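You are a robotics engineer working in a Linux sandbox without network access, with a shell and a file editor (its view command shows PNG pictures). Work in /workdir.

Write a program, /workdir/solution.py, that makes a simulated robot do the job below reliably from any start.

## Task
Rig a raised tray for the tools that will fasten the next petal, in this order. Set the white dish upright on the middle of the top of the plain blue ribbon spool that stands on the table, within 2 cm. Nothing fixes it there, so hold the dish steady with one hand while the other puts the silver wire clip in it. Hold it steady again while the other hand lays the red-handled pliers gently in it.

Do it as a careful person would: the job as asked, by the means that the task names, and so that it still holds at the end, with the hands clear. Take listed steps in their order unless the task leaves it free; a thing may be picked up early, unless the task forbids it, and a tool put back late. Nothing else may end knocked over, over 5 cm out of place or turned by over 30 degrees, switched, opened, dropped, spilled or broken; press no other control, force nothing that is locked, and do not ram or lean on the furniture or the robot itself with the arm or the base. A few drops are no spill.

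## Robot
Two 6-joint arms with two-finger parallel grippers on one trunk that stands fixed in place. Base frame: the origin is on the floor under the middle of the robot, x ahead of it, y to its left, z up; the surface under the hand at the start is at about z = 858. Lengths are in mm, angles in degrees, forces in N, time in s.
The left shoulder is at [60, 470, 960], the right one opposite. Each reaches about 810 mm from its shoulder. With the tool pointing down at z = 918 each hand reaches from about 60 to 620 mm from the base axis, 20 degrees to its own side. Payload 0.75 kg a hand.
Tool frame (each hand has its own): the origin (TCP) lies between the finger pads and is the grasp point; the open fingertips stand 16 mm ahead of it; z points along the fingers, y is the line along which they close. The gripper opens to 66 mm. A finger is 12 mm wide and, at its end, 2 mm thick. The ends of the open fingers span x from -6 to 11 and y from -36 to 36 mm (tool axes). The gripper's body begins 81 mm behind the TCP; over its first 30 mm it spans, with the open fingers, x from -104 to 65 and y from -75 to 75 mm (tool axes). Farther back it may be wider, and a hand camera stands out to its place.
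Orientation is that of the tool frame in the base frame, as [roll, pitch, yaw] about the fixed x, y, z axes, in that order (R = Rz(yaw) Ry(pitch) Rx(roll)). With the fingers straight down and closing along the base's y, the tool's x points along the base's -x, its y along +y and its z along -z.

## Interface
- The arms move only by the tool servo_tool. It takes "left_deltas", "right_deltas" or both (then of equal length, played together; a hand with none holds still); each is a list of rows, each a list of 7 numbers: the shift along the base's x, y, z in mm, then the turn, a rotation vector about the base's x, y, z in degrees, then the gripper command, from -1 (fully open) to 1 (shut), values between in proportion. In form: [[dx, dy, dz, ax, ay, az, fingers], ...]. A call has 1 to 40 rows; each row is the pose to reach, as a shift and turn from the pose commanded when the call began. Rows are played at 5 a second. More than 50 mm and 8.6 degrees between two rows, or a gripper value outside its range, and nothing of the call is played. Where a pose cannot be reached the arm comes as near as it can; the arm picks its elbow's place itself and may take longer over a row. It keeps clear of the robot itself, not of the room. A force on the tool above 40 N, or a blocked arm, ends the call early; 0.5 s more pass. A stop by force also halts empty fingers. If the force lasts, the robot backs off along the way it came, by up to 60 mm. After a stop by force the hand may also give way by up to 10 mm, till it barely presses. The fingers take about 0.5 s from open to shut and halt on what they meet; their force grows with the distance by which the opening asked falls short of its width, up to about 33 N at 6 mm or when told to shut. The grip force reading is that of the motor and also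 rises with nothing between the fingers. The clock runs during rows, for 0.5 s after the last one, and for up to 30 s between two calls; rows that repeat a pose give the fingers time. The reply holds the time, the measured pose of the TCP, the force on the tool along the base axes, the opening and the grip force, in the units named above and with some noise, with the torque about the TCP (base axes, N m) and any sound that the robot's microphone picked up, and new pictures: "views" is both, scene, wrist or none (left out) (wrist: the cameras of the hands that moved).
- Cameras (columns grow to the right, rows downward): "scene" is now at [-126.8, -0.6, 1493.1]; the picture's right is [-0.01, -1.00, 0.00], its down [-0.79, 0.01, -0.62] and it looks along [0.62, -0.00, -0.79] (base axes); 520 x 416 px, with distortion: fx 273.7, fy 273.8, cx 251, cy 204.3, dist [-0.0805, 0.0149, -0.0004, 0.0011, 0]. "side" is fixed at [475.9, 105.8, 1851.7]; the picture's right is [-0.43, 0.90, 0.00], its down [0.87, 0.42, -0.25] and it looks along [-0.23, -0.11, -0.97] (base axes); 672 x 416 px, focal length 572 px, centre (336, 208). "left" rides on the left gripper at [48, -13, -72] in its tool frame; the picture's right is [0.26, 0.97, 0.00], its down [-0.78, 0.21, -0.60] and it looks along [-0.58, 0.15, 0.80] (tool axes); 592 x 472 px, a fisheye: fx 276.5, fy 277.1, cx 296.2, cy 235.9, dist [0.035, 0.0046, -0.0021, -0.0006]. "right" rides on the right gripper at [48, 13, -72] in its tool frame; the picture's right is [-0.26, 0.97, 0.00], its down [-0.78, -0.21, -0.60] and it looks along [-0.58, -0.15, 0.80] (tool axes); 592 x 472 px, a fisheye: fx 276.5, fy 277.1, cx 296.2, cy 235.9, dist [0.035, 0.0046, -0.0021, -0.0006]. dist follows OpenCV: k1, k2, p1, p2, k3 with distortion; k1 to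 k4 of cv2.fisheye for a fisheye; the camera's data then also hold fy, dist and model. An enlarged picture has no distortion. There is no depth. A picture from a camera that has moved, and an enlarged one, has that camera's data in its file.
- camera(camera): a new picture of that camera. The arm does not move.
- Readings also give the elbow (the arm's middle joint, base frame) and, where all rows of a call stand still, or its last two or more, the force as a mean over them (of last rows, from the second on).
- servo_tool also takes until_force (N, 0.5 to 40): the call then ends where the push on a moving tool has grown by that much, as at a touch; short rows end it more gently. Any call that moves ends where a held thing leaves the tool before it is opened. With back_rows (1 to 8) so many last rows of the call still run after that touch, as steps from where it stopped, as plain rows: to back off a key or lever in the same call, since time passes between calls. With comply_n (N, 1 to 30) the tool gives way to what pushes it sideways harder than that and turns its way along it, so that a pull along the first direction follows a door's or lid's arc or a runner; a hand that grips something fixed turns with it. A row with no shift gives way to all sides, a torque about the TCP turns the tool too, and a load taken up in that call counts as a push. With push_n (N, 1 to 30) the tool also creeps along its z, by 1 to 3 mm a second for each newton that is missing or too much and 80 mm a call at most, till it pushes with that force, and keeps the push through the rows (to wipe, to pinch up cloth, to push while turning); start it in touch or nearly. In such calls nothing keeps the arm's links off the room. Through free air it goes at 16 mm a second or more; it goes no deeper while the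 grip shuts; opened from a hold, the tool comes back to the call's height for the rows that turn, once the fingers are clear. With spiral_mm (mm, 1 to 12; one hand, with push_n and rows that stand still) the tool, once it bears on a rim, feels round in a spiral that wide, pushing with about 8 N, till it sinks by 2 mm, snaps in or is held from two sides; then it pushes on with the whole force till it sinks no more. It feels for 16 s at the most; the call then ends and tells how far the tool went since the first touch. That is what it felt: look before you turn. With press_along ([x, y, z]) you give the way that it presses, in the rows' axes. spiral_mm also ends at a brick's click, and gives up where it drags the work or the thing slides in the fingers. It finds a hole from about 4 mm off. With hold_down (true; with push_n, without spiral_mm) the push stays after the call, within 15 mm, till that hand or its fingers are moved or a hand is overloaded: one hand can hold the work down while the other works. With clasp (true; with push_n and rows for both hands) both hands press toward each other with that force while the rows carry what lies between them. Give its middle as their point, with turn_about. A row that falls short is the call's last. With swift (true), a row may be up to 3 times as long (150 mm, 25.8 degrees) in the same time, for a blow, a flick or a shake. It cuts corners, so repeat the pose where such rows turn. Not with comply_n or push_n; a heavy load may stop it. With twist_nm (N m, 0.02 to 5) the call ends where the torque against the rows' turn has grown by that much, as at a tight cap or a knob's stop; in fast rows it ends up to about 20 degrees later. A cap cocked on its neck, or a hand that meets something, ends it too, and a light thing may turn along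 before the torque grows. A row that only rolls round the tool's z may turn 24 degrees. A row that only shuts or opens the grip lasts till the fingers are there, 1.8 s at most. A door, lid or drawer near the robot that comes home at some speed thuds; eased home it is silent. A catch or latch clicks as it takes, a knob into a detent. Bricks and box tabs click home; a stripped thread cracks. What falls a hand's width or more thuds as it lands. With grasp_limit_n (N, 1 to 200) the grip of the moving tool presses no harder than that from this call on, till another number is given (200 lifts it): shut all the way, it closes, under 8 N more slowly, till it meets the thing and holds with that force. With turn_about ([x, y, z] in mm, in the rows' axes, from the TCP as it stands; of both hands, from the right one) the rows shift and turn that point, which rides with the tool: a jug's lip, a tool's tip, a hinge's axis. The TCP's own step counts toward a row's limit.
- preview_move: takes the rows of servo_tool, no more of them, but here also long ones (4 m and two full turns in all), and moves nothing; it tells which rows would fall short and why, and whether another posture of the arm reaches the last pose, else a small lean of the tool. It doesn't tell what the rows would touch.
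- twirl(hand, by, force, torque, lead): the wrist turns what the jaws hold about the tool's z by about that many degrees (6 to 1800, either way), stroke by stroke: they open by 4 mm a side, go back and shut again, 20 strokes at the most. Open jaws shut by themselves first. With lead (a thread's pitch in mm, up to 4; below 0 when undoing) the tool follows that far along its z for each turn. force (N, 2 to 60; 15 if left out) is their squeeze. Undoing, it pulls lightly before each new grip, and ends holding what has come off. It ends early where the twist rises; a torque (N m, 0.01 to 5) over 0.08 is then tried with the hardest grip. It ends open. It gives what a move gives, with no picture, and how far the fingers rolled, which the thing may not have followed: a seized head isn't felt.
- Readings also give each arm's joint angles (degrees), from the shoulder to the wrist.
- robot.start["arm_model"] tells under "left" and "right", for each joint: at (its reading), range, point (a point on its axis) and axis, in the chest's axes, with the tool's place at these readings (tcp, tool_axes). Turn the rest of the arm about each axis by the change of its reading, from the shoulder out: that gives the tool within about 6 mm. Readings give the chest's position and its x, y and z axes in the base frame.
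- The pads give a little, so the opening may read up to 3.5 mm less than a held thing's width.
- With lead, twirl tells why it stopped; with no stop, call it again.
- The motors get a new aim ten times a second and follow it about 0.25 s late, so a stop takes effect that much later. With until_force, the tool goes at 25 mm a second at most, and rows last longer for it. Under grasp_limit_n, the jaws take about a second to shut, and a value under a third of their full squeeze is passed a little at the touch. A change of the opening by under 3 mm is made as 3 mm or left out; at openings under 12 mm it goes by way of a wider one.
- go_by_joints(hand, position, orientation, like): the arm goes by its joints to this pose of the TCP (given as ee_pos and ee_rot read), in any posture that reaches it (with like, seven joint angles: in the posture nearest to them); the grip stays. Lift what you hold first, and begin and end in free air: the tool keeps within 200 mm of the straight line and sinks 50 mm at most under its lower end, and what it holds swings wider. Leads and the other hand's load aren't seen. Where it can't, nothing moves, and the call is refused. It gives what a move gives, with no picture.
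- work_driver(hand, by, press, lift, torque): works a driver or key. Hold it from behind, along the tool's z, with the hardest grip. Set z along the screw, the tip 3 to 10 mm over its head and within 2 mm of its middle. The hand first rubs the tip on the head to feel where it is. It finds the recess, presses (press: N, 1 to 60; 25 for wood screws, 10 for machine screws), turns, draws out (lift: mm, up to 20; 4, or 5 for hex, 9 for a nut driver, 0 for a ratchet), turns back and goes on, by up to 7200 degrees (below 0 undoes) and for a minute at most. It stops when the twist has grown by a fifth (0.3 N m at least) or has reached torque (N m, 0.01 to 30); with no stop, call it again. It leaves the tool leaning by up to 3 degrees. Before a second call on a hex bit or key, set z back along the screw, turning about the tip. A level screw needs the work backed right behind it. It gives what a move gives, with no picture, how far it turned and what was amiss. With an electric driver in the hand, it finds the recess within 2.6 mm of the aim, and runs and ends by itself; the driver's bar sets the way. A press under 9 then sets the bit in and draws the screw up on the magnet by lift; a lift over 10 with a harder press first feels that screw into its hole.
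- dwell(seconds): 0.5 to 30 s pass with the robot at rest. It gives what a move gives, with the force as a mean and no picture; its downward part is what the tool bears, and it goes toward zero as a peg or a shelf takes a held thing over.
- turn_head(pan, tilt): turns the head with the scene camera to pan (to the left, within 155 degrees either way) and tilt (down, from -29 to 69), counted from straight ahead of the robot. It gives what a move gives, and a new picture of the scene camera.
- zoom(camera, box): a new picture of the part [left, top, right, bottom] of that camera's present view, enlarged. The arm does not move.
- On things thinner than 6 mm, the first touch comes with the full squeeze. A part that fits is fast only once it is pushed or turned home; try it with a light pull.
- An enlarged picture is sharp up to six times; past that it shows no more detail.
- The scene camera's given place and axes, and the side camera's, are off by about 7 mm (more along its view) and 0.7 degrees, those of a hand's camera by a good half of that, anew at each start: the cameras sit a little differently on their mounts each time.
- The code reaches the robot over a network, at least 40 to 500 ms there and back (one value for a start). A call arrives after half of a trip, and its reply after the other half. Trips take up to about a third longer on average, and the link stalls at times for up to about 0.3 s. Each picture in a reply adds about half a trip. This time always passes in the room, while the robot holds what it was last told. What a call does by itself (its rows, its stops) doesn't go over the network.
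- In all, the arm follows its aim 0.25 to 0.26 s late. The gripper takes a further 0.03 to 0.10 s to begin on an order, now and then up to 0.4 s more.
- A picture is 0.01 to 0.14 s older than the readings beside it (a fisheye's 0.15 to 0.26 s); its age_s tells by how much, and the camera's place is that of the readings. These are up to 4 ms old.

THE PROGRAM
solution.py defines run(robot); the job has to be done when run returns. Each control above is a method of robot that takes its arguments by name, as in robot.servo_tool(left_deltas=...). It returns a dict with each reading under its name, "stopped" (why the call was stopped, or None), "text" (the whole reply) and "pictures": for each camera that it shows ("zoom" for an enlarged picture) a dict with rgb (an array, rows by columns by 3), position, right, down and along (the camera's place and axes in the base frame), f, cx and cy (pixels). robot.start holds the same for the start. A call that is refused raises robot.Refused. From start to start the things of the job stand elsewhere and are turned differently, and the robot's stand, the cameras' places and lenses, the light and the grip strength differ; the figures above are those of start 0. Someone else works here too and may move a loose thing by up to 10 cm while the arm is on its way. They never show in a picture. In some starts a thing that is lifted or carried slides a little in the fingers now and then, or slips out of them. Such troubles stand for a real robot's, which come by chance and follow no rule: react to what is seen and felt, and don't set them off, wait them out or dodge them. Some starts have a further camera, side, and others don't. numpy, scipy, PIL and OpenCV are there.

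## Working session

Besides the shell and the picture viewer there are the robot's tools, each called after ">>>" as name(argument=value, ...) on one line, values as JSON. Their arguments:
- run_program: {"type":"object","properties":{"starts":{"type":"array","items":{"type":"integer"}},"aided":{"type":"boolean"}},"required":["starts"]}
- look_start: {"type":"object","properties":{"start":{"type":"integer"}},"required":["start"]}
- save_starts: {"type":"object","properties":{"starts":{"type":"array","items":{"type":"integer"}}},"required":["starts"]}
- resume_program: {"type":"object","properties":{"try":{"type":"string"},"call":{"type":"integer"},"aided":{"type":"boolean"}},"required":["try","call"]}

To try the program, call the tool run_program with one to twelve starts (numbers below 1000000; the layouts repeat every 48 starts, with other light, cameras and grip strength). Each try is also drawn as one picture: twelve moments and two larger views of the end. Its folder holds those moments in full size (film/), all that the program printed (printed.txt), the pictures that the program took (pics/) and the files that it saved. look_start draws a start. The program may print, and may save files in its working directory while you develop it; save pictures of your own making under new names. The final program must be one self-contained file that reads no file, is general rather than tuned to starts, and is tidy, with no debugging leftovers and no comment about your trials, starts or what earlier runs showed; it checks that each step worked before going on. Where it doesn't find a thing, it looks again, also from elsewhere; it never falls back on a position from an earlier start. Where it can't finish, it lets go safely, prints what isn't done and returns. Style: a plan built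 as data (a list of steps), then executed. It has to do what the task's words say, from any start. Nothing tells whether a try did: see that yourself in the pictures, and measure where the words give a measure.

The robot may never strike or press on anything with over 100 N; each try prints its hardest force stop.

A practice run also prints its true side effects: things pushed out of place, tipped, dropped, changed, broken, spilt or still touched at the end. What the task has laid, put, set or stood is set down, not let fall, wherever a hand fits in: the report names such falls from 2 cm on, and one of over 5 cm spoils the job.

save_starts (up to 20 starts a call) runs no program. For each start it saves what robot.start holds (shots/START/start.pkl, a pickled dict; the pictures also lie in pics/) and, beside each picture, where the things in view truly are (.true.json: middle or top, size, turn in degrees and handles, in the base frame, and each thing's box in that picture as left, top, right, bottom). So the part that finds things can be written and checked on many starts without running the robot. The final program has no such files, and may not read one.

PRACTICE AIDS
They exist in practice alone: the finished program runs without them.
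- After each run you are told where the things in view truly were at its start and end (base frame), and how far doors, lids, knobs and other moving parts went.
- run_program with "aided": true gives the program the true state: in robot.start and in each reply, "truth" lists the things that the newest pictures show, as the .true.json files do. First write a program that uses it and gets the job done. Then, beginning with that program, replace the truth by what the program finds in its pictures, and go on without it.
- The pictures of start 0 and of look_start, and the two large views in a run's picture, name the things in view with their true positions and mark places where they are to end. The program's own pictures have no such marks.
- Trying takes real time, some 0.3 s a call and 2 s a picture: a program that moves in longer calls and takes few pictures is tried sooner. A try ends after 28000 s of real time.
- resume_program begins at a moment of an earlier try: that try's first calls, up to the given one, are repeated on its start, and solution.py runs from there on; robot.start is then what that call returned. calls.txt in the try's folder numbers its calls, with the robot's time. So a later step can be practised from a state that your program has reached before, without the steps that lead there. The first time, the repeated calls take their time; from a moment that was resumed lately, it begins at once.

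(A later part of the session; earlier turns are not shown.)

```bash
cd /workdir && cat src/50_arm.py
```

```text
# ----------------------------------------------------------------------------
# The arms
# ----------------------------------------------------------------------------
NO_BALLS = np.zeros((0, 4))
FINGER_BALLS = np.array([  # x, y beyond the half opening, z, radius
    (4, 2, 11, 6), (3, 5, 1, 9), (2, 8, -12, 12), (-6, 13, -28, 11), (10, 13, -28, 11),
    (-12, 16, -48, 13), (16, 16, -48, 13), (-8, 17, -66, 13), (9, 17, -66, 13)], float)
FINGER_EDGE = np.array([(16.6, 19.2, -22.3), (9.6, 0.1, 16.4), (-0.5, -0.2, 15.8), (-15.8, 4.1, -26.0)])
BODY_BALLS = np.array(
    [(0, y, -90, 23) for y in (-60, -40, -20, 0, 20, 40, 60)]
    + [(-15, 0, -115, 32), (-55, 0, -125, 22), (0, 0, -152, 35), (0, 0, -192, 40)], float)
BLOCK_BALLS = np.array([(-90, -14, -120, 28), (-90, 14, -120, 28)], float)
FOREARM_RADIUS = 36.0
DRIVEN_JOINTS = [0, 1, 3, 4, 5, 6]
TOUCH_FORCE = 2.0
STRETCH_ROOM = 28.0  # an arm any straighter reads its elbow's friction as a great force
SAG = 0.04  # mm by which the tool sinks for each mm that it reaches out
FRICTION_LAG = np.array([0.14, 1.0, 0.42, 0.18, 0.2, 0.16])  # degrees by which a moving joint trails its command

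Load = namedtuple("Load", "pose balls home")  # its pose in the tool's frame; the hand's pose when it was taken


def place_balls(pose, balls):
    return np.c_[pose.apply(balls[:, :3]), balls[:, 3]]


def gap_between(a, b):
    if not len(a) or not len(b):
        return np.inf
    return float((cdist(a[:, :3], b[:, :3]) - a[:, 3:] - b[:, 3]).min())


def gap_to_pillar(balls, middle, radius, top):
    out = np.hypot(balls[:, 0] - middle[0], balls[:, 1] - middle[1]) - radius
    over = balls[:, 2] - top
    distance = np.hypot(np.maximum(out, 0), np.maximum(over, 0)) + np.minimum(np.maximum(out, over), 0)
    return float((distance - balls[:, 3]).min())


def finger_offset(view, opening):
    """How far the fingers seem to be from their place in a view whose camera is given in the tool's frame."""
    line = np.vstack([np.linspace(a, b, count)[1:-1] for a, b, count in zip(FINGER_EDGE, FINGER_EDGE[1:], (14, 8, 14))])
    runs = np.repeat(np.diff(FINGER_EDGE, axis=0), (12, 6, 12), axis=0)
    points, runs = (np.vstack([part * [1, -1, 1], part]) for part in (line + [0, opening / 2, 0], 0.01 * runs))
    outward = unit((view.project(points + runs) - view.project(points))[:, ::-1] * [1, -1])
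    outward[len(line):] *= -1
    grid = np.array(list(product(np.arange(-10.0, 11.0), repeat=3)))
    offset = np.zeros(3)
    for cell, blur in ((1.3, 2.5), (0.25, 1.0)):
        slopes = np.dstack(np.gradient(cv2.GaussianBlur(brightness(view.rgb), (0, 0), blur))[::-1])
        tried = offset + cell * grid
        rises = np.sum(view.read(view.project(tried[:, None] + points), slopes)[0] * outward, -1)
        offset = tried[np.argmax(np.mean(rises / (np.abs(rises) + 0.12 / blur), 1))]
    return offset


class Arm:
    """One arm: its reach, its shape, and moves given as true poses of the tool."""

    def __init__(self, link, name):
        self.link, self.name = link, name
        model = link.robot.start["arm_model"][name]
        shoulder, elbow, wrist = (np.array(model["point"][i], float) for i in (1, 3, 5))
        self.shoulder = shoulder + link.readings["chest position"]
        self.side = np.sign(self.shoulder[1])
        self.upper_arm = np.linalg.norm(elbow - shoulder)
        self.forearm = np.linalg.norm(wrist - elbow)
        self.wrist = np.array(model["tool_axes"]) @ (wrist - model["tcp"])
        chest = np.array(link.readings["chest position"], float)
        self.joint_zero, self.joint_axes, points = (
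            np.array(model[key], float)[DRIVEN_JOINTS] for key in ("at", "axis", "point"))
        self.joint_points = points + chest
        self.tool_zero = Pose(chest + model["tcp"], Rotation.from_matrix(np.transpose(model["tool_axes"])).as_matrix())
        self.true_shift, self.true_turn = np.zeros(3), np.eye(3)
        self.camera_shift = np.zeros(3)
        self.aim = self.joints  # the joint angles that the motors are pulling toward
        self.grip = -1.0
        self.other = None
        self.gauged = False
        self.load = None  # what the fingers carry
        self.way_out = None  # where to draw back to from a tight place
        self.failures = []  # poses at which grasps have gone wrong

    def reading(self, key):
        return self.link.readings[f"{self.name}_{key}"]

    @property
    def read_pose(self):
        axes = Rotation.from_euler("xyz", self.reading("ee_rot"), degrees=True).as_matrix()
        return Pose(np.array(self.reading("ee_pos"), float), axes)

    @property
    def pose(self):
        read = self.read_pose
        return Pose(read.p + self.true_shift, self.true_turn @ read.R)

    @property
    def opening(self):
        return float(self.reading("grip_width"))

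    def as_read(self, pose):
        return Pose(pose.p - self.true_shift, self.true_turn.T @ pose.R)

    def correct(self, seen, true, swing=0.0):
        """Learn from a landmark that the hand's camera saw at `seen` and that is at `true`."""
        level = turn(UP * swing) @ turn(turn_between(seen.R[:, 2], true.R[:, 2]))
        pose = self.pose
        self.true_shift = self.true_shift + true.p + level @ (pose.p - seen.p) - pose.p
        self.true_turn = level @ self.true_turn

    def elbow(self, wrist):
        span = wrist - self.shoulder
        length = np.linalg.norm(span)
        along = (self.upper_arm ** 2 - self.forearm ** 2 + length ** 2) / (2 * length)
        rise = unit(UP - span * span[2] / length ** 2)
        return self.shoulder + span / length * along + rise * np.sqrt(max(self.upper_arm ** 2 - along ** 2, 0.0))

    def balls(self, pose=None, opening=None):
        """Balls that cover fingers (first), gripper and forearm."""
        pose = self.pose if pose is None else pose
        finger = FINGER_BALLS + [0, (self.opening if opening is None else opening) / 2, 0, 0]
        camera = np.array([(55, -13 * self.side, -84, 14), (32, -13 * self.side, -88, 9)])
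        hand = place_balls(pose, np.vstack([finger, finger * [1, -1, 1, 1], camera, BODY_BALLS, BLOCK_BALLS]))
        wrist = pose.apply(self.wrist)
        forearm = np.linspace(wrist, self.elbow(wrist), 8)[1:]
        return np.vstack([hand, np.c_[forearm, np.full(len(forearm), FOREARM_RADIUS)]])

    def shape(self, pose=None):
        """Balls that cover the arm and its load."""
        pose = self.pose if pose is None else pose
        carried = place_balls(pose @ self.load.pose, self.load.balls) if self.load else NO_BALLS
        return np.vstack([self.balls(pose), carried])

    def slack(self, pose):
        """By how much the arm is short of being stretched out."""
        return self.upper_arm + self.forearm - np.linalg.norm(self.as_read(pose).apply(self.wrist) - self.shoulder)

    def wrist_angles(self, pose):
        """Pitch and roll of the wrist in a pose."""
        pose = self.as_read(pose)
        wrist = pose.apply(self.wrist)
        along = unit(wrist - self.elbow(wrist))
        hinge = np.cross(along, pose.R[:, 2])
        return np.degrees([np.arctan2(np.linalg.norm(hinge), along @ pose.R[:, 2]),
                           np.arctan2(-hinge @ pose.R[:, 0], hinge @ pose.R[:, 1])])

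    def ease(self, pose):
        """How far a pose is from the limits of the arm, in mm or the like; below zero it is beyond them."""
        slack, (pitch, roll), pose = self.slack(pose), self.wrist_angles(pose), self.as_read(pose)
        wrist = pose.apply(self.wrist)
        forearm = np.c_[np.linspace(wrist, self.elbow(wrist), 12)[1:5], np.full(4, FOREARM_RADIUS)]
        return min(0.7 * (slack - 10.0), level_distance(wrist, self.shoulder) - 130.0,
                   2.0 * (122.0 - pitch), 2.0 * (pitch - 20.0), 2.0 * (163.0 - abs(roll)),
                   2.0 * gap_between(place_balls(pose, BLOCK_BALLS), forearm))

    def reluctance(self, pose):
        """Merit that a grasp loses for being like those that have gone wrong."""
        return sum(2.0 * np.exp(-np.sum((pose.way_to(failure) / np.repeat([40.0, 25.0], 3)) ** 2))
                   for failure in self.failures)

    def unfold(self, pose):
        """A pose as wrist position, lean and yaw: numbers that can be blended without passing a joint's stop."""
        wrist = pose.apply(self.wrist)
        lean = turn_between(-UP, pose.R[:, 2])
        about = azimuth(wrist - self.shoulder) + self.wrist_angles(pose)[1]
        return np.r_[wrist, lean, about + wrap(azimuth(turn(-lean) @ -pose.R[:, 0]) - about)]

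    def fold(self, numbers):
        axes = turn(numbers[3:6]) @ tool_axes(numbers[6])
        return Pose(numbers[:3] - axes @ self.wrist, axes)

    def path(self, start, goal, stride):
        """Poses from start to goal, at most about `stride` mm apart, closer at both ends."""
        a, b = self.unfold(start), self.unfold(goal)
        change = b - a
        length = max(np.linalg.norm(change[:3]) + 3.5 * np.linalg.norm(change[3:6]), 5.0 * np.linalg.norm(change[3:]))
        shares = 0.5 - 0.5 * np.cos(np.linspace(0.0, np.pi, int(1.6 * length / stride) + 3)[1:])
        return [self.fold(a + change * share) for share in shares]

    def forward(self, joints):
        """The tool's pose as it would be read at these joint angles, and its Jacobian per degree."""
        chain = Pose(np.zeros(3), np.eye(3))
        axes, points = [], []
        for axis, point, swing in zip(self.joint_axes, self.joint_points,
                                      turn(self.joint_axes * (joints - self.joint_zero)[:, None])):
            axes.append(chain.R @ axis)
            points.append(chain.apply(point))
            chain = chain @ Pose(point - swing @ point, swing)
        tool = chain @ self.tool_zero
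        return tool, np.c_[np.radians(np.cross(axes, tool.p - points)), axes].T

    def joints_at(self, pose, joints):
        """Joint angles near `joints` at which the tool is read at `pose`."""
        for _ in range(3):
            tool, jacobian = self.forward(joints)
            joints = joints + np.linalg.solve(jacobian.T @ jacobian + 1e-4 * np.eye(6), jacobian.T @ tool.way_to(pose))
        return joints

    @property
    def joints(self):
        return self.joints_at(self.read_pose, np.array(self.reading("joint angles"), float)[DRIVEN_JOINTS])

    @property
    def resting_lag(self):
        return np.clip(self.aim - self.joints, -FRICTION_LAG, FRICTION_LAG)

    def note_travel(self, travel, least):
        """Joints that have just travelled trail their aim by what friction holds back."""
        self.aim = self.joints + np.where(np.abs(travel) > least, np.sign(travel) * FRICTION_LAG, self.resting_lag)

    def send(self, rows, **options):
        self.grip = rows[-1][-1]
        reply = self.link.call("servo_tool", **{f"{self.name}_deltas": rows}, **options)
        if reply["stopped"] or "hand out of reach" in reply["text"]:
            self.aim = self.joints
            why = reply["stopped"] or "at the end of its reach"
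            raise (Strain if "force" in why else Trouble)(f"the {self.name} arm was {why}")

    def play(self, aims, grips=None):
        """Command these joint angles, row by row."""
        origin = self.forward(self.aim)[0]
        self.send([np.r_[origin.way_to(self.forward(aim)[0]), grip].tolist()
                   for aim, grip in zip(aims, grips or [self.grip] * len(aims))])
        self.aim = aims[-1]

    def glide(self, goal, stride):
        """Command the way to a pose, leading each joint by what its friction holds back."""
        joints, lag = self.joints, self.resting_lag
        turning_point, travel, aims = joints, np.zeros(6), []
        for pose in self.path(self.pose, goal, stride):
            outward = level_distance(pose.p, self.shoulder) - level_distance(self.pose.p, self.shoulder)
            joints = self.joints_at(self.as_read(pose).shifted(UP * SAG * outward), joints)
            step = np.where(np.abs(joints - turning_point) > 0.08, joints - turning_point, 0.0)
            travel = np.where(step * travel < 0, step, travel + step)
            turning_point = turning_point + step
            lag = np.where(step != 0, np.sign(step) * FRICTION_LAG, lag)
            aims.append(joints + lag)
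        for first in range(0, len(aims), 39):
            part = aims[first:first + 39]
            self.play(part + part[-1:])
        self.note_travel(travel, 0.8)

    def move(self, goal, stride):
        """Go to a pose through free air. A stretched arm may need several goes to bend."""
        for goes_left in range(3, -1, -1):
            try:
                return self.glide(goal, stride)
            except Strain:
                if not goes_left or self.slack(self.pose) > STRETCH_ROOM:
                    raise

    def settle(self, goal, within):
        """Work off what is left of the way to a pose."""
        for _ in range(2):
            error = self.pose.way_to(goal)
            if max(np.linalg.norm(error[:3]), np.linalg.norm(error[3:])) < within:
                break
            self.move(goal, 8.0)

    def touch_down(self, limit):
        """Creep down till the tool bears lightly on something. Returns whether that happened within `limit` mm."""
        start, joints = self.pose, self.joints
        ahead = self.joints_at(self.as_read(start.shifted(-10.0 * UP)), joints) - joints
        for _ in range(12):
            height, force = self.pose.p[2], self.reading("ft_force")[2]
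            self.send([[0.0] * 6 + [self.grip]] * 8, push_n=TOUCH_FORCE, press_along=[0.0, 0.0, -1.0])
            self.note_travel(ahead, 0.15)
            if start.p[2] - self.pose.p[2] > limit:
                break
            if height - self.pose.p[2] < 0.8 and self.reading("ft_force")[2] < force + 2.5:
                return True
        return False

    def lower(self, pose, rise, limit):
        """Come to `rise` mm over a pose and touch down from there."""
        over = pose.shifted(UP * rise)
        self.move(over, 5.0)
        self.settle(over, 5.0)
        if np.linalg.norm(self.pose.p - over.p) > 10.0:
            raise Trouble(f"the {self.name} hand does not get to its place")
        return self.touch_down(limit)

    def relax(self):
        """Tell the joints to stay where they are, so that the arm neither pushes nor creeps on."""
        self.play([self.joints])

    def work_fingers(self, widths):
        """Ask for these openings, one row each, while the arm stands still."""
        grips = [float(np.clip(1.0 - 2.0 * width / FULL_OPENING, -1.0, 1.0)) for width in widths]
        self.play([self.aim] * len(grips), grips)

    def set_opening(self, width):
        if abs(width - self.opening) > 2.0:
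            self.work_fingers([width] * 4)

    def shut(self):
        self.work_fingers([*np.arange(self.opening - 5.0, 0.0, -5.0)] + [0.0] * 5)

    def open_gently(self, width):
        self.relax()
        before = self.joints
        self.work_fingers([*np.arange(max(self.opening - 3.0, 12.0), width, 3.2)] + [width] * 3)
        self.note_travel(self.joints - before, 0.25)

    def gauge_camera(self, hands, views):
        """Learn where the camera sits from views past the open fingers. Returns the change, in the tool's frame."""
        blend = copy(views[-1])
        blend.rgb, blend.pose = np.mean([view.rgb for view in views], 0), hands[-1].inverse() @ blend.pose
        change = -finger_offset(blend, self.opening)
        self.camera_shift = self.camera_shift + change
        return change

    def look(self):
        """A picture of the hand's camera, without its dark corners, the fingers and the other arm."""
        picture = self.link.call("camera", camera=self.name)["pictures"][self.name]
        view = View(picture, self.pose @ upright(self.camera_shift) @ self.read_pose.inverse())
        view.hide(self.balls()[:2 * len(FINGER_BALLS)] + [0, 0, 0, 3.0])
        view.hide(self.other.balls() + [0, 0, 0, 4.0])
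        rows, columns = np.indices(view.free.shape)
        view.free[np.hypot(columns - view.centre[0], rows - view.centre[1]) > 1.1 * view.focal[0]] = 0
        return view


class Link:
    """The robot and its newest readings."""

    def __init__(self, robot):
        self.robot = robot
        self.readings = dict(robot.start)

    def call(self, control, **arguments):
        try:
            reply = getattr(self.robot, control)(**arguments)
        except self.robot.Refused as refusal:
            raise Trouble(f"{control} was refused ({refusal})") from None
        self.readings.update(reply)
        return reply
```

```bash
cd /workdir && cat src/60_plan.py && cat src/dev_common.py && cat t15.py
```

```text
# ----------------------------------------------------------------------------
# Choosing hands and poses by reach and room
# ----------------------------------------------------------------------------
CAMERA_PLACE = np.array([48.0, 0.0, -82.0])  # from between the fingertips, in the tool's frame
WALL_LEAN, WALL_GRIP_RADIUS, WALL_GRIP_DEPTH, DISH_OPENING = 24.0, 53.5, 3.0, 30.0
DISH_BALLS = np.vstack([np.c_[heading(np.arange(0.0, 360.0, 15.0)) * r + UP * z, np.full(24, size)]
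                        for r, z, size in ((53.0, 31.0, 2.5), (46.0, 17.0, 3.0), (30.0, 3.0, 3.0))])

Tool = namedtuple("Tool", "name find half_height holds openings widths release balls middle rest side_leans rolls")
CLIP = Tool(
    name="clip", find=find_clip, half_height=CLIP_HALF_HEIGHT, holds=[upright([0.0, 0.0, 0.0])],
    openings=(40.0, 22.0), widths=(2.5, 18.0), release=20.0,
    balls=np.array([(x, 0, 0, 6) for x in (-26, -13, 0, 13, 26)], float), middle=0.0,
    rest=upright(UP * (DISH_FLOOR + CLIP_HALF_HEIGHT)), side_leans=(0, -10, 10, -20, 20), rolls=(0, -12, 12, -24, 24))
PLIERS = Tool(  # taken by one handle, which leaves their spring slack
    name="pliers", find=find_pliers, half_height=PLIERS_HALF_HEIGHT,
    holds=[upright([-36.0, side * 18.5, 0.0], -side * 32.0) for side in (-1.0, 1.0)],
    openings=(34.0,), widths=(6.0, 19.0), release=24.0,
    balls=np.array([(x, side * y, 0, r) for side in (-1, 1) for x, y, r in (
        (33, 8, 4), (16, 6, 5), (-10, 14, 7), (-28, 13, 7),
        (-42, 23, 8), (-54, 30, 8), (-66, 31, 7), (-78, 31, 6))], float),
    middle=-22.0, rest=Pose(np.array([2.0, 0.0, 22.5]), turn([0.0, 17.5, 0.0])), side_leans=(0,), rolls=(0, -10, 10))

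Pinch = namedtuple("Pinch", "toward flip slant")  # azimuth on the rim; which finger is inside; lean along the rim
AZIMUTHS = np.arange(0.0, 360.0, 12.0)
PINCHES = [Pinch(*p) for p in product(AZIMUTHS, (False, True), (0.0, -18.0, 18.0, 35.0))]
CARRYING_SLANTS = (0.0, -18.0)  # with greater ones the dish hides the spool from the hand's camera
Move = namedtuple("Move", "merit arm grip goal pinch")  # an arm takes a thing by a grip to a goal
NO_MOVE = Move(-np.inf, None, None, None, None)


def comfort(margin, enough):
    """Merit of a margin: zero when there is enough of it, falling ever faster below that."""
    return -10.0 * (np.maximum(enough - np.asarray(margin), 0.0) / enough) ** 2


def best_of(moves):
    return max(moves, key=lambda move: move.merit, default=NO_MOVE)


def dish_grip(pinch):
    """The gripper's pose in the dish's frame when it pinches the wall."""
    axes = tool_axes(pinch.toward + (-90.0 if pinch.flip else 90.0), WALL_LEAN - 0.11 * pinch.slant, pinch.toward)
    rim = heading(pinch.toward) * WALL_GRIP_RADIUS + UP * DISH_HEIGHT - PAD_MIDDLE * axes[:, 0]
    return (Pose(rim, axes).backed(-10.0) @ turned([0.0, pinch.slant, 0.0])).backed(10.0 - WALL_GRIP_DEPTH)


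def off_the_wall(pose):
    """The way out from a pinch: steeper than the wall, since the arm lags most in rising."""
    return pose.backed(25.0).shifted(UP * 24.0)


def fingertip_height(pose, opening):
    corners = [(x, side * (opening / 2 + 1.5), FINGERTIP) for x in (-0.5, 9.5) for side in (-1.0, 1.0)]
    return float(pose.apply(corners)[:, 2].min())


def tool_grip(tool, hold, flip, lean, side_lean):
    """The gripper's pose in a lying tool's frame, with the fingertips down at its underside."""
    pose = tool.holds[hold] @ turned([side_lean, lean, 0.0]) @ Pose(np.zeros(3), tool_axes(180.0 * flip))
    pose = pose.shifted(-PAD_MIDDLE * pose.R[:, 0])
    return pose.backed((fingertip_height(pose, tool.openings[-1]) + tool.half_height) / pose.R[2, 2])


def steepness(pose):
    """How steeply the hand's camera looks down on its fingertips."""
    return float(np.degrees(np.arcsin(unit(pose.R @ CAMERA_PLACE)[2])))


def lowest(balls):
    return float((balls[:, 2] - balls[:, 3]).min())


def leanings(arm, pose, pivot):
    """The pose, leant ever more toward the shoulder about a point."""
    axis = heading(azimuth(arm.shoulder - pivot) + 90.0)
    for lean in (0.0, 4.0, 8.0, 12.0, 17.0, 24.0, 32.0):
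        yield Pose(pivot, turn(axis * lean)) @ pose.shifted(-pivot)


def first_in_reach(arm, poses):
    """The first pose that the arm reaches without stretching, else the one that comes nearest to that."""
    best, least = None, np.inf
    for pose in poses:
        lack = max(4.0 - arm.ease(pose), STRETCH_ROOM - arm.slack(pose))
        if lack < least:
            best, least = pose, lack
        if least <= 0.0:
            break
    return best


def raised(arm, pose, rise):
    """The pose `rise` mm higher, leant as far as reach demands."""
    height = lowest(arm.shape(pose)) + rise
    return first_in_reach(arm, (leant.shifted(UP * (height - lowest(arm.shape(leant))))
                                for leant in leanings(arm, pose, pose.p)))


def facing(arm, point, offset, axes):
    """The pose that has a point at `offset` in the tool's frame, with these axes as far as reach allows."""
    return first_in_reach(arm, leanings(arm, Pose(point - axes @ offset, axes), point))


def rest_pose(arm):
    return Pose(np.array([270.0, 430.0 * arm.side, TABLE + 230.0]), TOOL_DOWN)


def gap_to_spool(balls, spool):
    return gap_to_pillar(balls, spool.p, SPOOL_RADIUS, TABLE + SPOOL_HEIGHT)


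def gap_to_dish(balls, dish):
    return gap_to_pillar(balls, dish.p, DISH_RADIUS, dish.p[2] + DISH_HEIGHT)


def gap_to_table(balls):
    """Height over the table, where things of some height may stand outside the work area."""
    offsets = balls[:, :2] - WORK_MIDDLE[:2]
    outside = np.any(np.abs(offsets) > WORK_HALF, axis=1) & (offsets[:, 0] > -100.0)
    return float((balls[:, 2] - balls[:, 3] - TABLE - 50.0 * outside).min())


def pinch_merit(arm, dish, pinch, spool=None):
    """How well an arm can pinch the dish there; `spool` is given where it stands beside the dish."""
    pose = dish @ dish_grip(pinch)
    ease = min(arm.ease(pose), arm.ease(pose.backed(40.0)))
    if ease < 0.0:
        return -np.inf
    merit = comfort(ease, 20.0) + comfort(ease, 70.0) / 20.0 - 0.5 * pinch.flip - ((pinch.slant - 8.0) / 25.0) ** 2
    merit -= arm.reluctance(pose)
    if spool is not None:
        balls = arm.balls(pose, DISH_OPENING)
        merit += 3.0 * comfort(min(gap_to_spool(balls, spool), gap_to_table(balls[2 * len(FINGER_BALLS):])), 25.0)
    return float(merit)


def plan_dish(arms, dish, spool):
    """The best way to take the dish (`pinch`) and to stand it on the spool (`goal`, turned to suit the arm)."""
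    top = spool.shifted(UP * SPOOL_HEIGHT)
    beside = spool if dish.p[2] < TABLE + SPOOL_HEIGHT / 2 else None
    moves = []
    for arm, flip, slant in product(arms, (False, True), CARRYING_SLANTS):
        pinches = [Pinch(toward, flip, slant) for toward in AZIMUTHS]
        takes = [pinch_merit(arm, dish, pinch, beside) for pinch in pinches]
        sets = [pinch_merit(arm, top, pinch) for pinch in pinches]
        for (take, first), (put, last) in product(zip(takes, pinches), zip(sets, pinches)):
            swing = wrap(last.toward - first.toward)
            merit = take + put - abs(swing) / 200.0 - level_distance(arm.shoulder, dish.p) / 200.0
            moves.append(Move(merit, arm, None, swing, first))
    best = best_of(moves)
    if best.merit == -np.inf:
        return NO_MOVE
    return best._replace(grip=dish_grip(best.pinch), goal=upright(top.p, best.goal))


def plan_slide(arms, dish, contents):
    """The best pinch on the dish where it stands, clear of the balls `contents`."""
    def merit(arm, pinch):
        room = gap_between(arm.balls(dish @ dish_grip(pinch), DISH_OPENING), contents)
        return pinch_merit(arm, dish, pinch) + float(comfort(room, 16.0))

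    return best_of(Move(merit(arm, pinch), arm, None, None, pinch) for arm, pinch in product(arms, PINCHES))


class ToolPlanner:
    """Finds how one arm can pick a tool off the table and lay it in the dish while the other holds that."""

    def __init__(self, arms, tool, spool, dish):
        self.arms, self.tool, self.spool, self.dish = arms, tool, spool, dish
        self.grips = list(product(range(len(tool.holds)), (False, True), np.arange(-42.0, 43.0, 7.0), tool.side_leans))
        self.holds, self.lays = {}, {}

    def holds_of(self, arm):
        """The pinches within an arm's reach: their merits, the pinches, and the arm's balls in each."""
        if arm not in self.holds:
            rated = [(pinch_merit(arm, self.dish, pinch), pinch) for pinch in PINCHES]
            rated = [(merit, pinch) for merit, pinch in rated if merit > -np.inf]
            balls = [arm.balls(self.dish @ dish_grip(pinch), 20.0) for _, pinch in rated]
            self.holds[arm] = np.array([merit for merit, _ in rated]), [pinch for _, pinch in rated], np.array(balls)
        return self.holds[arm]

    def pick_merit(self, arm, grip, lying):
        pose = lying @ tool_grip(self.tool, *grip)
        ease = min(arm.ease(pose), arm.ease(pose.shifted(UP * 35.0)))
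        if ease < 0.0:
            return -np.inf
        low, high = (arm.balls(pose.shifted(UP * rise), self.tool.openings[0]) for rise in (0.0, 35.0))
        balls = np.vstack([low, high])
        gap = min(gap_to_spool(balls, self.spool), gap_to_dish(balls, self.dish),
                  gap_to_table(low[2 * len(FINGER_BALLS):]) - 8.0)
        if gap < 2.0:
            return -np.inf
        return float(comfort(ease, 16.0) + comfort(gap, 20.0) + comfort(steepness(pose), 35.0) - arm.reluctance(pose)
                     - (grip[2] / 30.0) ** 2 - (grip[3] / 12.0) ** 2)

    def lay(self, arm, grip):
        """The best way to lay the tool in the dish from this grip."""
        if (arm, grip) not in self.lays:
            self.lays[arm, grip] = self.search_lay(arm, tool_grip(self.tool, *grip))
        return self.lays[arm, grip]

    def search_lay(self, arm, grip):
        merits, pinches, holding = self.holds_of(arm.other)
        dish_balls = place_balls(self.dish, DISH_BALLS)
        insight = 4.0 * comfort(steepness(grip), 30.0) if self.tool is PLIERS else 0.0  # they are hard to judge end-on
        best = NO_MOVE

        def gaps(balls):
            flat = holding.reshape(-1, 4)
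            each = (cdist(flat[:, :3], balls[:, :3]) - balls[:, 3]).min(1) - flat[:, 3]
            return each.reshape(len(holding), -1).min(1)

        for roll, yaw in product(self.tool.rolls if pinches else (), AZIMUTHS):
            goal = upright(self.dish.p, yaw) @ self.tool.rest @ turned([roll, 0.0, 0.0])
            pose = goal @ grip
            ease = min(arm.ease(pose), arm.ease(pose.shifted(UP * 20.0)))
            merit = insight + comfort(ease, 20.0) - (roll / 15.0) ** 2
            if ease < 0.0 or merit <= best.merit:
                continue
            balls = arm.balls(pose, self.tool.release)
            merit += comfort(gap_between(balls[np.r_[3:9, 12:len(balls)]], dish_balls) + 2.0, 8.0)
            room, load_room = gaps(balls), gaps(place_balls(goal, self.tool.balls))
            totals = merit + merits + comfort(room, 35.0) + comfort(load_room, 16.0)
            totals[(room < 6.0) | (load_room < 3.0)] = -np.inf
            if totals.max() > best.merit:
                best = Move(float(totals.max()), arm, grip, goal, pinches[np.argmax(totals)])
        return best

    def picks(self, lying):
        rated = [(self.pick_merit(arm, grip, lying), arm, grip) for arm, grip in product(self.arms, self.grips)]
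        return sorted((pick for pick in rated if pick[0] > -np.inf), key=lambda pick: -pick[0])

    def direct(self, lying):
        """The best way from where the tool lies into the dish."""
        best = NO_MOVE
        for merit, arm, grip in self.picks(lying):
            if merit > best.merit:
                lay = self.lay(arm, grip)
                if lay.arm is not None:
                    twist = (arm.unfold(lay.goal @ lay.grip) - arm.unfold(lying @ lay.grip))[-1]
                    best = best_of([best, lay._replace(merit=merit + lay.merit - (twist / 200.0) ** 2)])
        return best

    def detour(self, lying, spots):
        """The best way to put the tool down on one of these spots, so that it can then go into the dish."""
        plain = [pair for pair in product(self.arms, self.grips) if pair[1][3] == 0]
        good = sorted(plain, key=lambda pair: -self.lay(*pair).merit)[:6]
        places = []
        for spot, yaw in product(spots, np.arange(0.0, 360.0, 20.0)):
            place = on_table(spot, yaw, self.tool.half_height) @ upright([-self.tool.middle, 0.0, 0.0])
            merit = max(self.pick_merit(*pair, place) + self.lay(*pair).merit for pair in good)
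            places.append((merit - level_distance(place.p, lying.p) / 400.0, place))
        best = NO_MOVE
        picks = self.picks(lying)
        for (merit, place), (pick_merit, arm, grip) in product(sorted(places, key=lambda p: -p[0]), picks[:12]):
            if merit + 0.5 * pick_merit > best.merit:
                total = merit + 0.5 * (pick_merit + self.pick_merit(arm, grip, place))
                best = best_of([best, Move(total, arm, tool_grip(self.tool, *grip), place, None)])
        return best




# ---- development instrumentation ----
import pickle, time, traceback
np.set_printoptions(linewidth=200,suppress=True,precision=1)
_out=open('dev.txt','w'); _L=[None]; _N=[0]; LOG=[]; CALLS=[]; ZOOMS=[]; _T={}
def say(*a):
    print('%3d %5.0f'%(_N[0],_L[0].readings.get('time_s',0) if _L[0] else 0),*a,file=_out); _out.flush()
NAMES={'sprinkle dish':'dish','spare plain ribbon spool':'spool','wire clip':'clip','needle nose pliers':'pliers'}
def fmt(x):
    if isinstance(x,Move) and x.arm and x.grip is None: return f'Move({x.merit:.1f} {x.arm.name} {[float(v) for v in x.pinch]})'
    if isinstance(x,Move): return 'None' if x.arm is None else f'Move({x.merit:.1f} {x.arm.name} z={x.grip.R[:,2].round(2).tolist()} f{int(x.grip.R[0,0]>0)} goal={fmt(x.goal)} {x.pinch and [float(v) for v in x.pinch]})'
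    if isinstance(x,Pose): return f'<{x.p} y{x.yaw:.0f} t{x.tilt:.1f}>'
    if isinstance(x,Arm): return x.name
    if isinstance(x,Tool): return x.name
    if isinstance(x,tuple): return '('+', '.join(fmt(v) for v in x)+')'
    if isinstance(x,(float,np.floating)): return f'{x:.2f}'
    if isinstance(x,(View,list)) or callable(x): return '.'
    return str(x)
_call=Link.call
def call(self,control,**k):
    _L[0]=self; _N[0]+=1
    r=_call(self,control,**k)
    if control=='servo_tool': CALLS.append((_N[0],k,{a:b for a,b in r.items() if a not in ('pictures','truth','text')},dict(_T)))
    if r.get('stopped'): say('STOPPED',r['stopped'],[r.get(k) for k in ('left_ft_force','right_ft_force')])
    for t in r.get('truth') or []:
        n=NAMES.get(t['name'])
        if n:
            v=(tuple(t['centre']),t['yaw'],t['tilt'])
            if _T.get(n)!=v: _T[n]=v; say('      TRUE',n,*v)
    if 'sound' in r.get('text','').lower() or 'thud' in r.get('text','').lower(): say('SOUND',[l for l in r['text'].split('\n') if 'sound' in l.lower() or 'thud' in l.lower()])
    if _F[0] is not None and control=='servo_tool': a=_F[0]; _F[1].append((a.pose.p.copy(),a.reading('ft_force')[2]))
    return r
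Link.call=call
_F=[None,[]]
_feel=Arm.touch_down
def feel(self,limit,**k):
    _F[0]=self; _F[1]=[(self.pose.p.copy(),self.reading('ft_force')[2])]
    try: r=_feel(self,limit,**k)
    finally:
        _F[0]=None; p0=_F[1][0][0]
        say('    feel',self.name,'lim %.1f'%limit,'drift',(self.pose.p-p0)[:2],' '.join('%.1f/%.0f'%(p0[2]-p[2],f) for p,f in _F[1]))
    say('    ->',r); return r
Arm.touch_down=feel
_move=Arm.move
def move(self,goal,stride):
    d=self.pose.way_to(goal); _move(self,goal,stride); e=goal.way_to(self.pose)
    say('    move',self.name,'by %.0f/%.0f'%(np.linalg.norm(d[:3]),np.linalg.norm(d[3:])),'to',goal.p,'err',e[:3],'%.1f'%np.linalg.norm(e[3:]),'ease %.0f slack %.0f'%(self.ease(goal),self.slack(self.pose)),'w',self.opening)
Arm.move=move
_corr=Arm.correct
def corr(self,seen,true,swing=0.):
    _corr(self,seen,true,swing); say('    correct',self.name,'seen-true',seen.p-true.p,'tilt %.1f'%seen.tilt,'now',self.true_shift,turn_vector(self.true_turn))
Arm.correct=corr
_look=Arm.look
def look(self):
    v=_look(self); LOG.append((_N[0],self.name,tuple(v.pose),np.packbits(v.free>0),tuple(self.pose),self.opening)); say('    look',self.name,fmt(self.pose),'w',self.opening); return v
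Arm.look=look
def _wrap(owner,name,enter=False,args=False):
    f=getattr(owner,name) if not isinstance(owner,dict) else owner[name]
    def g(*a,**k):
        if enter: say('>',name,*[fmt(x) for x in a[1:]],*[fmt(x) for x in k.values()])
        t=time.time(); r=f(*a,**k)
        if not enter or r is not None: say('   ',name,*([fmt(x) for x in a[1:]] if args else []),'=',fmt(r),'(%.1fs)'%(time.time()-t) if time.time()-t>2 else '')
        return r
    if isinstance(owner,dict): owner[name]=g
    else: setattr(owner,name,g)
    return f,g
_sub={}
for n in 'finger_offset follow_dish find_bare_spool find_dish follow_spool_under fit_pliers find_clip shows_clip_in shows_pliers_in plan_dish plan_slide'.split(): f,g=_wrap(globals(),n); _sub[f]=g
_fo=fit_outline
def fit_outline(*a,**k):
    r=_fo(*a,**k); say('      outline',fmt(r)); return r
_bm=matches
def matches(plane,image,cover,*a):
    r=_bm(plane,image,cover,*a); say('      match',*[fmt(x)+('/%.2f'%clip_likeness(plane,image,x[0]) if cover is wire_cover else '') for x in r[:3]]); return r
_cu=Room.close_up
def close_up(self,*a):
    v=_cu(self,*a); ZOOMS.append((_N[0],tuple(v.pose),np.packbits(v.free>0),dict(_T))); return v
Room.close_up=close_up
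_st=Job.sight_tool
def sight_tool(self,arm,tool):
    r=_st(self,arm,tool); say('    sight',fmt(self.lying),'shift',arm.true_shift,'miss',(self.lying.inverse()@arm.pose).way_to(self.move.grip),r); return r
Job.sight_tool=sight_tool
_shut=Arm.shut
def shut(self):
    p=self.pose; _shut(self); say('    shut',self.name,self.opening,'moved',p.way_to(self.pose)[:3],'force',self.reading('ft_force'))
Arm.shut=shut
_dih=Job.dish_in_hand
def dih(self,arm,view):
    _dih(self,arm,view); p=self.move.pinch; fr=upright([0,0,0],p.toward); rel=fr.inverse()@self.move.grip@arm.load.pose@fr
    say('    inhand',[float(v) for v in p],'centre',rel.apply([0,0,33])-[0,0,33],'tilt',turn_between(UP,rel.R[:,2])[:2])
Job.dish_in_hand=dih
for n in ('direct','detour'): _wrap(ToolPlanner,n)
for n in 'seat_pliers release_tool gauge_hands centre_dish gauge_at_dish take_dish set_dish hold_dish release_dish choose_way take_tool lay_tool put_down let_go_safely pinch_dish'.split(): f,g=_wrap(Job,n,True); _sub[f]=g
_sv=Room.survey
def survey(self):
    say('> survey'); _sv(self); say('  spool',fmt(self.spool),'dish',fmt(self.dish),'off %.1f'%level_distance(self.spool.p,self.dish.p),'head',self.head_shift)
Room.survey=survey
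for st in PLAN:
    st.steps[:]=[partial(_sub[s.func],**s.keywords) if isinstance(s,partial) else _sub.get(s,s) for s in st.steps]
_print=print
def print(*a,**k):
    _print(*a,**k)
    if 'file' not in k: say('PRINT',*a)
_run=run
def run(robot):
    try: _run(robot)
    except Exception: say(traceback.format_exc()); _print(traceback.format_exc()[-300:])
    finally: pickle.dump(dict(looks=LOG,calls=CALLS,zooms=ZOOMS),open('log.pkl','wb'))
"""Offline run of the moves of the tool stages: are there clear ways?"""
from t5 import *
def put(arm,pose,w=None):
    pose=arm.as_read(pose)
    arm.link.readings[arm.name+'_ee_pos']=pose.p; arm.link.readings[arm.name+'_ee_rot']=Rotation.from_matrix(pose.R).as_euler('xyz',degrees=True)
    if w is not None: arm.link.readings[arm.name+'_grip_width']=w
LEGS=[]
def fake(self,goal,stride):
    if self.load:
        for p in self.path(self.pose,goal,10): LEGS.append(lowest(self.shape(p))-TABLE)
    put(self,goal)
Arm.move=fake
def play(s,arms,sp,tool,ly,pn=None):
    dish=sp.shifted(UP*68); room=Room(arms[0].link,arms); room.spool,room.dish=sp,dish
    for a in arms: put(a,rest_pose(a),30.); a.load=None
    pn=pn or ToolPlanner(arms,tool,sp,dish); m=pn.direct(ly); o=''
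    if m.merit<-7:
        spots=[p for p in product(np.arange(300,441,45),np.arange(-300,330,45)) if level_distance(p,sp.p)>150]
        d=pn.detour(ly,spots)
        if d.merit>m.merit+3:
            a=d.arm
            try:
                put(a,rest_pose(a),66.); room.travel(a,raised(a,ly@d.grip,65.)); put(a,ly@d.grip,12.); a.load=Load(d.grip.inverse(),tool.balls,a.pose); put(a,raised(a,a.pose,32.))
                room.travel(a,raised(a,d.goal@d.grip,28.))
            except Trouble as t: o+=' DETOUR FAIL '
            return o+'detour(%.0f) '%m.merit+play(s,arms,sp,tool,d.goal,pn)
    if m.arm is None: return 'NO PLAN'
    a=m.arm; b=a.other; lay=m.goal@m.grip; step='gauge'; o+=f'{m.merit:5.1f} {a.name[0]} tw{(a.unfold(lay)-a.unfold(ly@m.grip))[-1]:4.0f}'
    try:
        put(a,rest_pose(a),66.); room.travel(a,facing(a,dish.p+UP*33,IN_SIGHT,lay.R))
        step='pick'; room.travel(a,raised(a,ly@m.grip,65.)); put(a,ly@m.grip,12.); a.load=Load(m.grip.inverse(),tool.balls,a.pose); put(a,raised(a,a.pose,32.))
        hold=dish@dish_grip(m.pinch); needs=np.vstack([b.balls(p) for p in (hold,raised(b,hold.backed(45.),60.))])
        step='wait'; t=time.time(); w=room.waiting_place(a,lay,needs); del LEGS[:]; room.travel(a,w); o+=f' wait {w.p[:2].round()} h{lowest(a.shape(w))-TABLE:.0f} m{room.margins(a,w,needs).round()} top {max(LEGS+[0]):.0f}'
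        step='hold'; room.travel(b,raised(b,hold.backed(45.),22.)); put(b,hold,4.)
        clear=dish.p[2]+33-lowest(place_balls(m.goal,tool.balls))
        step='lay'; del LEGS[:]; room.travel(a,raised(a,lay,clear+22)); o+=f' top {max(LEGS):.0f}'
        a.load=None; put(a,raised(a,lay,clear+15),22.)
        step='back'; room.travel(a,rest_pose(a)); put(b,off_the_wall(hold),30.); step='leave'; room.travel(b,rest_pose(b))
    except Trouble as t: o+=f' FAIL at {step}'
    return o
if __name__=='__main__':
  for s in map(int,sys.argv[1:]):
    left,right,sp,di,cl,pl=layout(s); t0=time.time()
    print(f'{s:2d}',' | '.join(play(s,(left,right),sp,tool,ly) for tool,ly in ((CLIP,cl),(PLIERS,pl))),'%.0fs'%(time.time()-t0),flush=True)
```

```bash
cd /workdir && cat src/10_geometry.py && sed -n 1,60p src/40_tools.py && ls runs | tail -20
```

```text
"""Rig a raised tray: the dish onto the spool, then the clip and the pliers into it while the other hand holds it.

The job is the list PLAN at the end of this file. The head's camera finds the things and checks every stage; the
hands' cameras correct the arms on the way, and whatever is set down is lowered till it is felt to bear.
"""
from collections import namedtuple
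from copy import copy
from functools import partial
from itertools import cycle, dropwhile, product

import cv2
import numpy as np
from scipy.optimize import least_squares
from scipy.spatial.distance import cdist
from scipy.spatial.transform import Rotation

# ----------------------------------------------------------------------------
# Sizes (mm) and geometry
# ----------------------------------------------------------------------------
TABLE = 858.0
WORK_MIDDLE, WORK_HALF = np.array([410.0, 0.0, TABLE]), np.array([200.0, 470.0])
SPOOL_RADIUS, SPOOL_HEIGHT, SPOOL_FLANGE, SPOOL_BORE = 50.0, 68.0, 2.0, 12.8
DISH_RADIUS, DISH_HEIGHT, DISH_FLOOR, BELLY_RADIUS, BELLY_HEIGHT = 55.0, 33.0, 4.0, 51.3, 17.8
FINGERTIP, PAD_MIDDLE, FULL_OPENING = 16.0, 2.5, 66.0

UP = np.array([0.0, 0.0, 1.0])
TOOL_DOWN = np.diag([-1.0, 1.0, -1.0])


class Trouble(Exception):
    """A step did not work out."""


class Strain(Trouble):
    """A move was stopped for the force on the tool."""


def turn(vector):
    """Rotation matrix of a rotation vector in degrees."""
    return Rotation.from_rotvec(np.radians(vector)).as_matrix()


def turn_vector(matrix):
    return np.degrees(Rotation.from_matrix(matrix).as_rotvec())


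def turn_between(a, b):
    """Shortest rotation vector that takes the unit vector a to b."""
    axis = np.cross(a, b)
    size = np.linalg.norm(axis)
    return axis / max(size, 1e-9) * np.degrees(np.arctan2(size, np.dot(a, b)))


def heading(degrees):
    """Level unit vector(s) at the given azimuth(s)."""
    a = np.radians(degrees)
    return np.stack([np.cos(a), np.sin(a), np.zeros_like(a)], -1)


def azimuth(vector):
    return np.degrees(np.arctan2(vector[1], vector[0]))


def wrap(degrees):
    return (degrees + 180.0) % 360.0 - 180.0


def unit(vectors):
    return vectors / np.maximum(np.linalg.norm(vectors, axis=-1, keepdims=True), 1e-9)


def level_distance(a, b):
    return float(np.hypot(a[0] - b[0], a[1] - b[1]))


class Pose(namedtuple("Pose", "p R")):
    """Position and axes (columns of R) of a frame."""

    def __matmul__(self, other):
        return Pose(self.p + self.R @ other.p, self.R @ other.R)

    def inverse(self):
        return Pose(-self.R.T @ self.p, self.R.T)

    def apply(self, points):
        return np.asarray(points, float) @ self.R.T + self.p

    def shifted(self, shift):
        return Pose(self.p + shift, self.R)

    def backed(self, distance):
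        """The frame drawn back along its own z."""
        return self.shifted(-distance * self.R[:, 2])

    def nudged(self, change):
        """The frame after a shift and a turn about its origin, given as six numbers."""
        return Pose(self.p + change[:3], turn(change[3:]) @ self.R)

    def way_to(self, other):
        """The six numbers that nudge this frame onto another."""
        return np.r_[other.p - self.p, turn_vector(other.R @ self.R.T)]

    @property
    def yaw(self):
        return float(azimuth(self.R[:, 0]))

    @property
    def tilt(self):
        return float(np.degrees(np.arccos(np.clip(self.R[2, 2], -1.0, 1.0))))


def upright(position, yaw=0.0):
    return Pose(np.asarray(position, float), turn(UP * yaw))


def on_table(position, yaw=0.0, height=0.0):
    return upright([position[0], position[1], TABLE + height], yaw)


def turned(vector):
    return Pose(np.zeros(3), turn(vector))


def tool_axes(yaw, lean=0.0, toward=0.0):
    """Fingers down at this yaw, then the wrist leant toward an azimuth."""
    return turn(heading(toward + 90.0) * lean) @ turn(UP * yaw) @ TOOL_DOWN


# ----------------------------------------------------------------------------
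# Finding the clip and the pliers: origin at the hinge, x toward the jaws
# ----------------------------------------------------------------------------
CLIP_HALF_HEIGHT, PLIERS_HALF_HEIGHT, PLIERS_NOSE, HANDLE_RADIUS = 5.5, 6.5, 36.0, 5.3
WIRE_LINE = np.array([(-29, 7.2), (0, 3.9), (0, 0), (0, 3.9), (25.5, 4.5), (31.5, 0)], float)
HANDLE_LINE = np.array([(-10, 15.5), (-10, 9), (-19, 10.3), (-29, 13.5), (-39, 19.5), (-49, 26.5),
                        (-58, 29.5), (-68, 30.3), (-78, 31)], float)


def rod_cover(line, radius, x, y, softness):
    """How far points of a tool's plane are covered by a rod along this line or its mirror image, from 0 to 1."""
    points = np.stack([x, np.abs(y)], -1)[..., None, :] - line[:-1]
    runs = np.diff(line, axis=0)
    share = np.clip(np.sum(points * runs, -1) / np.sum(runs * runs, -1), 0.0, 1.0)
    distance = np.linalg.norm(points - share[..., None] * runs, axis=-1).min(-1)
    return 0.5 + 0.5 * np.tanh((radius - distance) / softness)


wire_cover = partial(rod_cover, WIRE_LINE, 2.2)
handle_cover = partial(rod_cover, HANDLE_LINE, HANDLE_RADIUS)


def matches(plane, image, cover, reach, softness, count):
    """The poses, with their scores, at which a shape covers most of a map's image and has least of it around."""
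    steps = np.arange(-int(reach / plane.cell), int(reach / plane.cell) + 1) * plane.cell
    x, y = np.meshgrid(steps, steps, indexing="ij")
    best, best_yaw = np.full(image.shape, -np.inf), np.zeros(image.shape)
    for yaw in np.arange(0.0, 360.0, 6.0):
        c, s, _ = heading(yaw)
        inside, near = (cover(c * x + s * y, c * y - s * x, blur) for blur in (softness, 6.0 * softness))
        around = np.maximum(near - inside - 0.05, 0.0)
        score = cv2.filter2D(image, -1, inside / inside.sum() - around / around.sum(), borderType=cv2.BORDER_CONSTANT)
        best_yaw[score > best] = yaw
        best = np.maximum(best, score)
    return [(Pose(plane.points[ij], plane.frame.R @ turn(UP * best_yaw[ij])), float(best[ij]))
            for ij in plane.peaks(best, count, reach / 2)]


def fit_pliers(view, pose, slack):
    """Move the pliers till their handles cover the picture's red.

    `slack` is how far the pose may be off in its six degrees of freedom. Returns the pose and the match.
    """
    lines = np.c_[HANDLE_LINE, np.zeros(len(HANDLE_LINE))] * np.array([[[1.0, 1.0, 1.0]], [[1.0, -1.0, 1.0]]])

    def distances(values, pixels):
        """How far, in mm, these pixels lie outside the handles."""
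        points = pose.nudged(values * slack).apply(lines)
        ends, sizes = view.project(points), view.pixel_size(points)
        runs, offsets = np.diff(ends, axis=1), pixels[:, None, None] - ends[:, :-1]
        share = np.clip(np.sum(offsets * runs, -1) / (np.sum(runs * runs, -1) + 1e-9), 0.0, 1.0)
        apart = np.linalg.norm(offsets - share[..., None] * runs, axis=-1) * (sizes[:, :-1] + share * np.diff(sizes))
        return apart.min((1, 2)) - HANDLE_RADIUS

    red, pixel = redness(view.rgb), view.pixel_size(pose.apply([-40.0, 0.0, 0.0]))
    change = np.zeros(6)
    for softness, spacing in ((5.0, 3.0), (2.5, 2.0), (1.0, 1.2)):
        step = max(round(spacing / pixel), 1)
        pixels = np.argwhere(view.free[::step, ::step])[:, ::-1] * step
        ends = view.project(pose.nudged(change * slack).apply(lines.reshape(-1, 3)))
023_start35
023_start83
023_start84
024_start36
024_start38
024_start39
024_start41
025_start36
025_start42
025_start44
026_start102
026_start107
026_start113
026_start126
026_start136
026_start141
027_start136
028_start136
029_start136
030_start136
```

```bash
cd /workdir && ls runs/026_start136 runs/026_start136/film runs/029_start136 && cat runs/026_start136/printed.txt | head -40 && sed -n 200,222p runs/026_start136/calls.txt | cut -c1-260 && cat t5.py && cat rep.py
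```

```text
runs/026_start136:
calls.txt
film
film.png
pics
printed.txt
solution.py

runs/026_start136/film:
00_0s.png
01_202s.png
02_451s.png
03_750s.png
04_853s.png
05_965s.png
06_975s.png
07_1076s.png
08_1086s.png
09_1183s.png
10_1191s.png
11_1238s.png

runs/029_start136:
calls.txt
film
film.png
pics
printed.txt
solution.py
Trouble: no hand can take the pliers to the dish.
Trouble: no hand can take the pliers to the dish.
Trouble: no hand can take the pliers to the dish.
Trouble: no hand can take the pliers to the dish.
Trouble: no hand can take the pliers to the dish.
Trouble: there is no sign of the pliers.
Trouble: no hand can take the pliers to the dish.
Trouble: no hand can take the pliers to the dish.
Trouble: no hand can take the pliers to the dish.
Trouble: no hand can take the pliers to the dish.
Not done: the pliers lie in the dish.
Not done: the pliers' nose is down in the dish.
200 507.1 s servo_tool
201 507.9 s servo_tool
202 512.8 s servo_tool
203 515.6 s servo_tool
204 519.9 s servo_tool
205 520.0 s camera
206 523.3 s servo_tool
207 525.1 s servo_tool
208 527.4 s servo_tool
209 529.8 s servo_tool
210 530.7 s servo_tool
211 534.7 s servo_tool
212 536.9 s servo_tool
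213 545.6 s servo_tool
214 546.4 s servo_tool
215 549.1 s servo_tool
216 552.7 s servo_tool
217 561.4 s servo_tool
218 565.9 s servo_tool
219 567.0 s turn_head
220 567.2 s zoom
221 567.4 s zoom
222 567.6 s zoom
from dev import *
class FR:
    def __init__(s,d): s.start=d
def layout(s):
    d=pickle.load(open(f'shots/{s}/start.pkl','rb')); T={}
    for f in glob.glob(f'shots/{s}/pics/*.true.json'):
        for t in json.load(open(f))['things']: T[t['name']]=t
    L=Link(FR(d)); 
    sp=upright(T['spare plain ribbon spool']['centre'][:2]+[858]); di=upright(T['sprinkle dish']['centre'][:2]+[858])
    cl=upright(T['wire clip']['centre'],T['wire clip']['yaw'])
    pl=upright(T['pliers handle']['pivot'],T['needle nose pliers']['yaw']+11)
    l,r=Arm(L,'left'),Arm(L,'right'); l.other,r.other=r,l
    return l,r,sp,di,cl,pl
def desc(c,tool,dish):
    if c.arm is None: return 'NONE'
    P=c.goal@c.grip; z=c.grip.R[:,2]; H=dish@dish_grip(c.pinch); hb=c.arm.other.balls(H,4)
    return f'{c.merit:5.1f} {c.arm.name[0]} pk({np.degrees(np.arcsin(-z[0])):3.0f},{np.degrees(np.arcsin(-z[1])):3.0f},f{int(c.grip.R[0,0]>0)}) y{c.goal.yaw:4.0f} e{c.arm.ease(P):3.0f} h{c.pinch[0]:3.0f},{c.pinch[1]:d},{c.pinch[2]:3.0f} e{c.arm.other.ease(H):3.0f} g{gap_between(c.arm.balls(P,tool.release),hb):3.0f},{gap_between(place_balls(c.goal,tool.balls),hb):3.0f}'
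if __name__=='__main__':
  for s in map(int,sys.argv[1:]):
    left,right,sp,di,cl,pl=layout(s); arms=(left,right)
    t0=time.time(); m=plan_dish(arms,di,sp)
    dish=sp.shifted(UP*68); o=f'{s:2d} {m.merit:4.1f} {m.arm.name[0]} {m.pinch[0]:3.0f},{m.pinch[1]:d},{m.pinch[2]:3.0f} {m.goal.yaw:4.0f}'
    for tool,ly in ((CLIP,cl),(PLIERS,pl)):
        pn=ToolPlanner(arms,tool,sp,dish); c=pn.direct(ly); o+=' | '+desc(c,tool,dish)
        if c.merit<-6:
            spots=[p for p in product(np.arange(300,441,45),np.arange(-300,330,45)) if level_distance(p,sp.p)>150]
            d=pn.detour(ly,spots)
            if d.arm: o+=f'\n      detour {d.merit:.1f} {d.arm.name} to {d.goal.p[:2]} {wrap(d.goal.yaw-ly.yaw):.0f} -> '+desc(pn.direct(d.goal),tool,dish)
    print(o,'%.0fs'%(time.time()-t0),flush=True)
"""Compact report of run folders."""
import sys,re,glob,numpy as np
def rep(f):
    T={}; out=[]; last=None; t=0; ev=[]
    for l in open(f+'/dev.txt'):
        m=re.match(r' *(\d+) +(\d+) (.*)',l)
        if not m: out.append(l.rstrip()[:150]); continue
        n,t,x=int(m[1]),int(m[2]),m[3].strip()
        m=re.match(r'TRUE (\w+) \((.*)\) (\S+) (\S+)',x)
        if m: T[m[1]]=(np.array(eval(m[2])),float(m[3]),float(m[4])); continue
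        if x.startswith('spool <'):
            off=re.search(r'off (\S+)',x)[1]
            tr=(T['dish'][0]-T['spool'][0])[:2] if 'dish' in T and 'spool' in T else ''
            ev.append(f'[{n}: off {off}'+(f' true {np.hypot(*tr):.0f}' if len(tr) else '')+']')
        elif x.startswith('> ') and x.split()[1] in ('take_dish','centre_dish','take_tool','put_down'): ev.append(x[2:].split('<')[0].strip())
        elif x.startswith('shut'): ev.append('w'+x.split()[2])
        elif x.startswith('-> False'): ev.append(f'NOTOUCH@{n}')
        elif x.startswith(('PRINT','STOPPED','SOUND')): ev.append(f'\n   {n} {x[:110]}\n  ')
        elif '= None' in x and x.startswith('follow'): ev.append(f'{x.split()[0]}:None@{n}')
    print(f[5:],t,'s',' '.join(ev).rstrip()); 
    for o in out: print('  !',o)
for a in sys.argv[1:]:
    for f in sorted(glob.glob(f'runs/{a}*')): rep(f)
```

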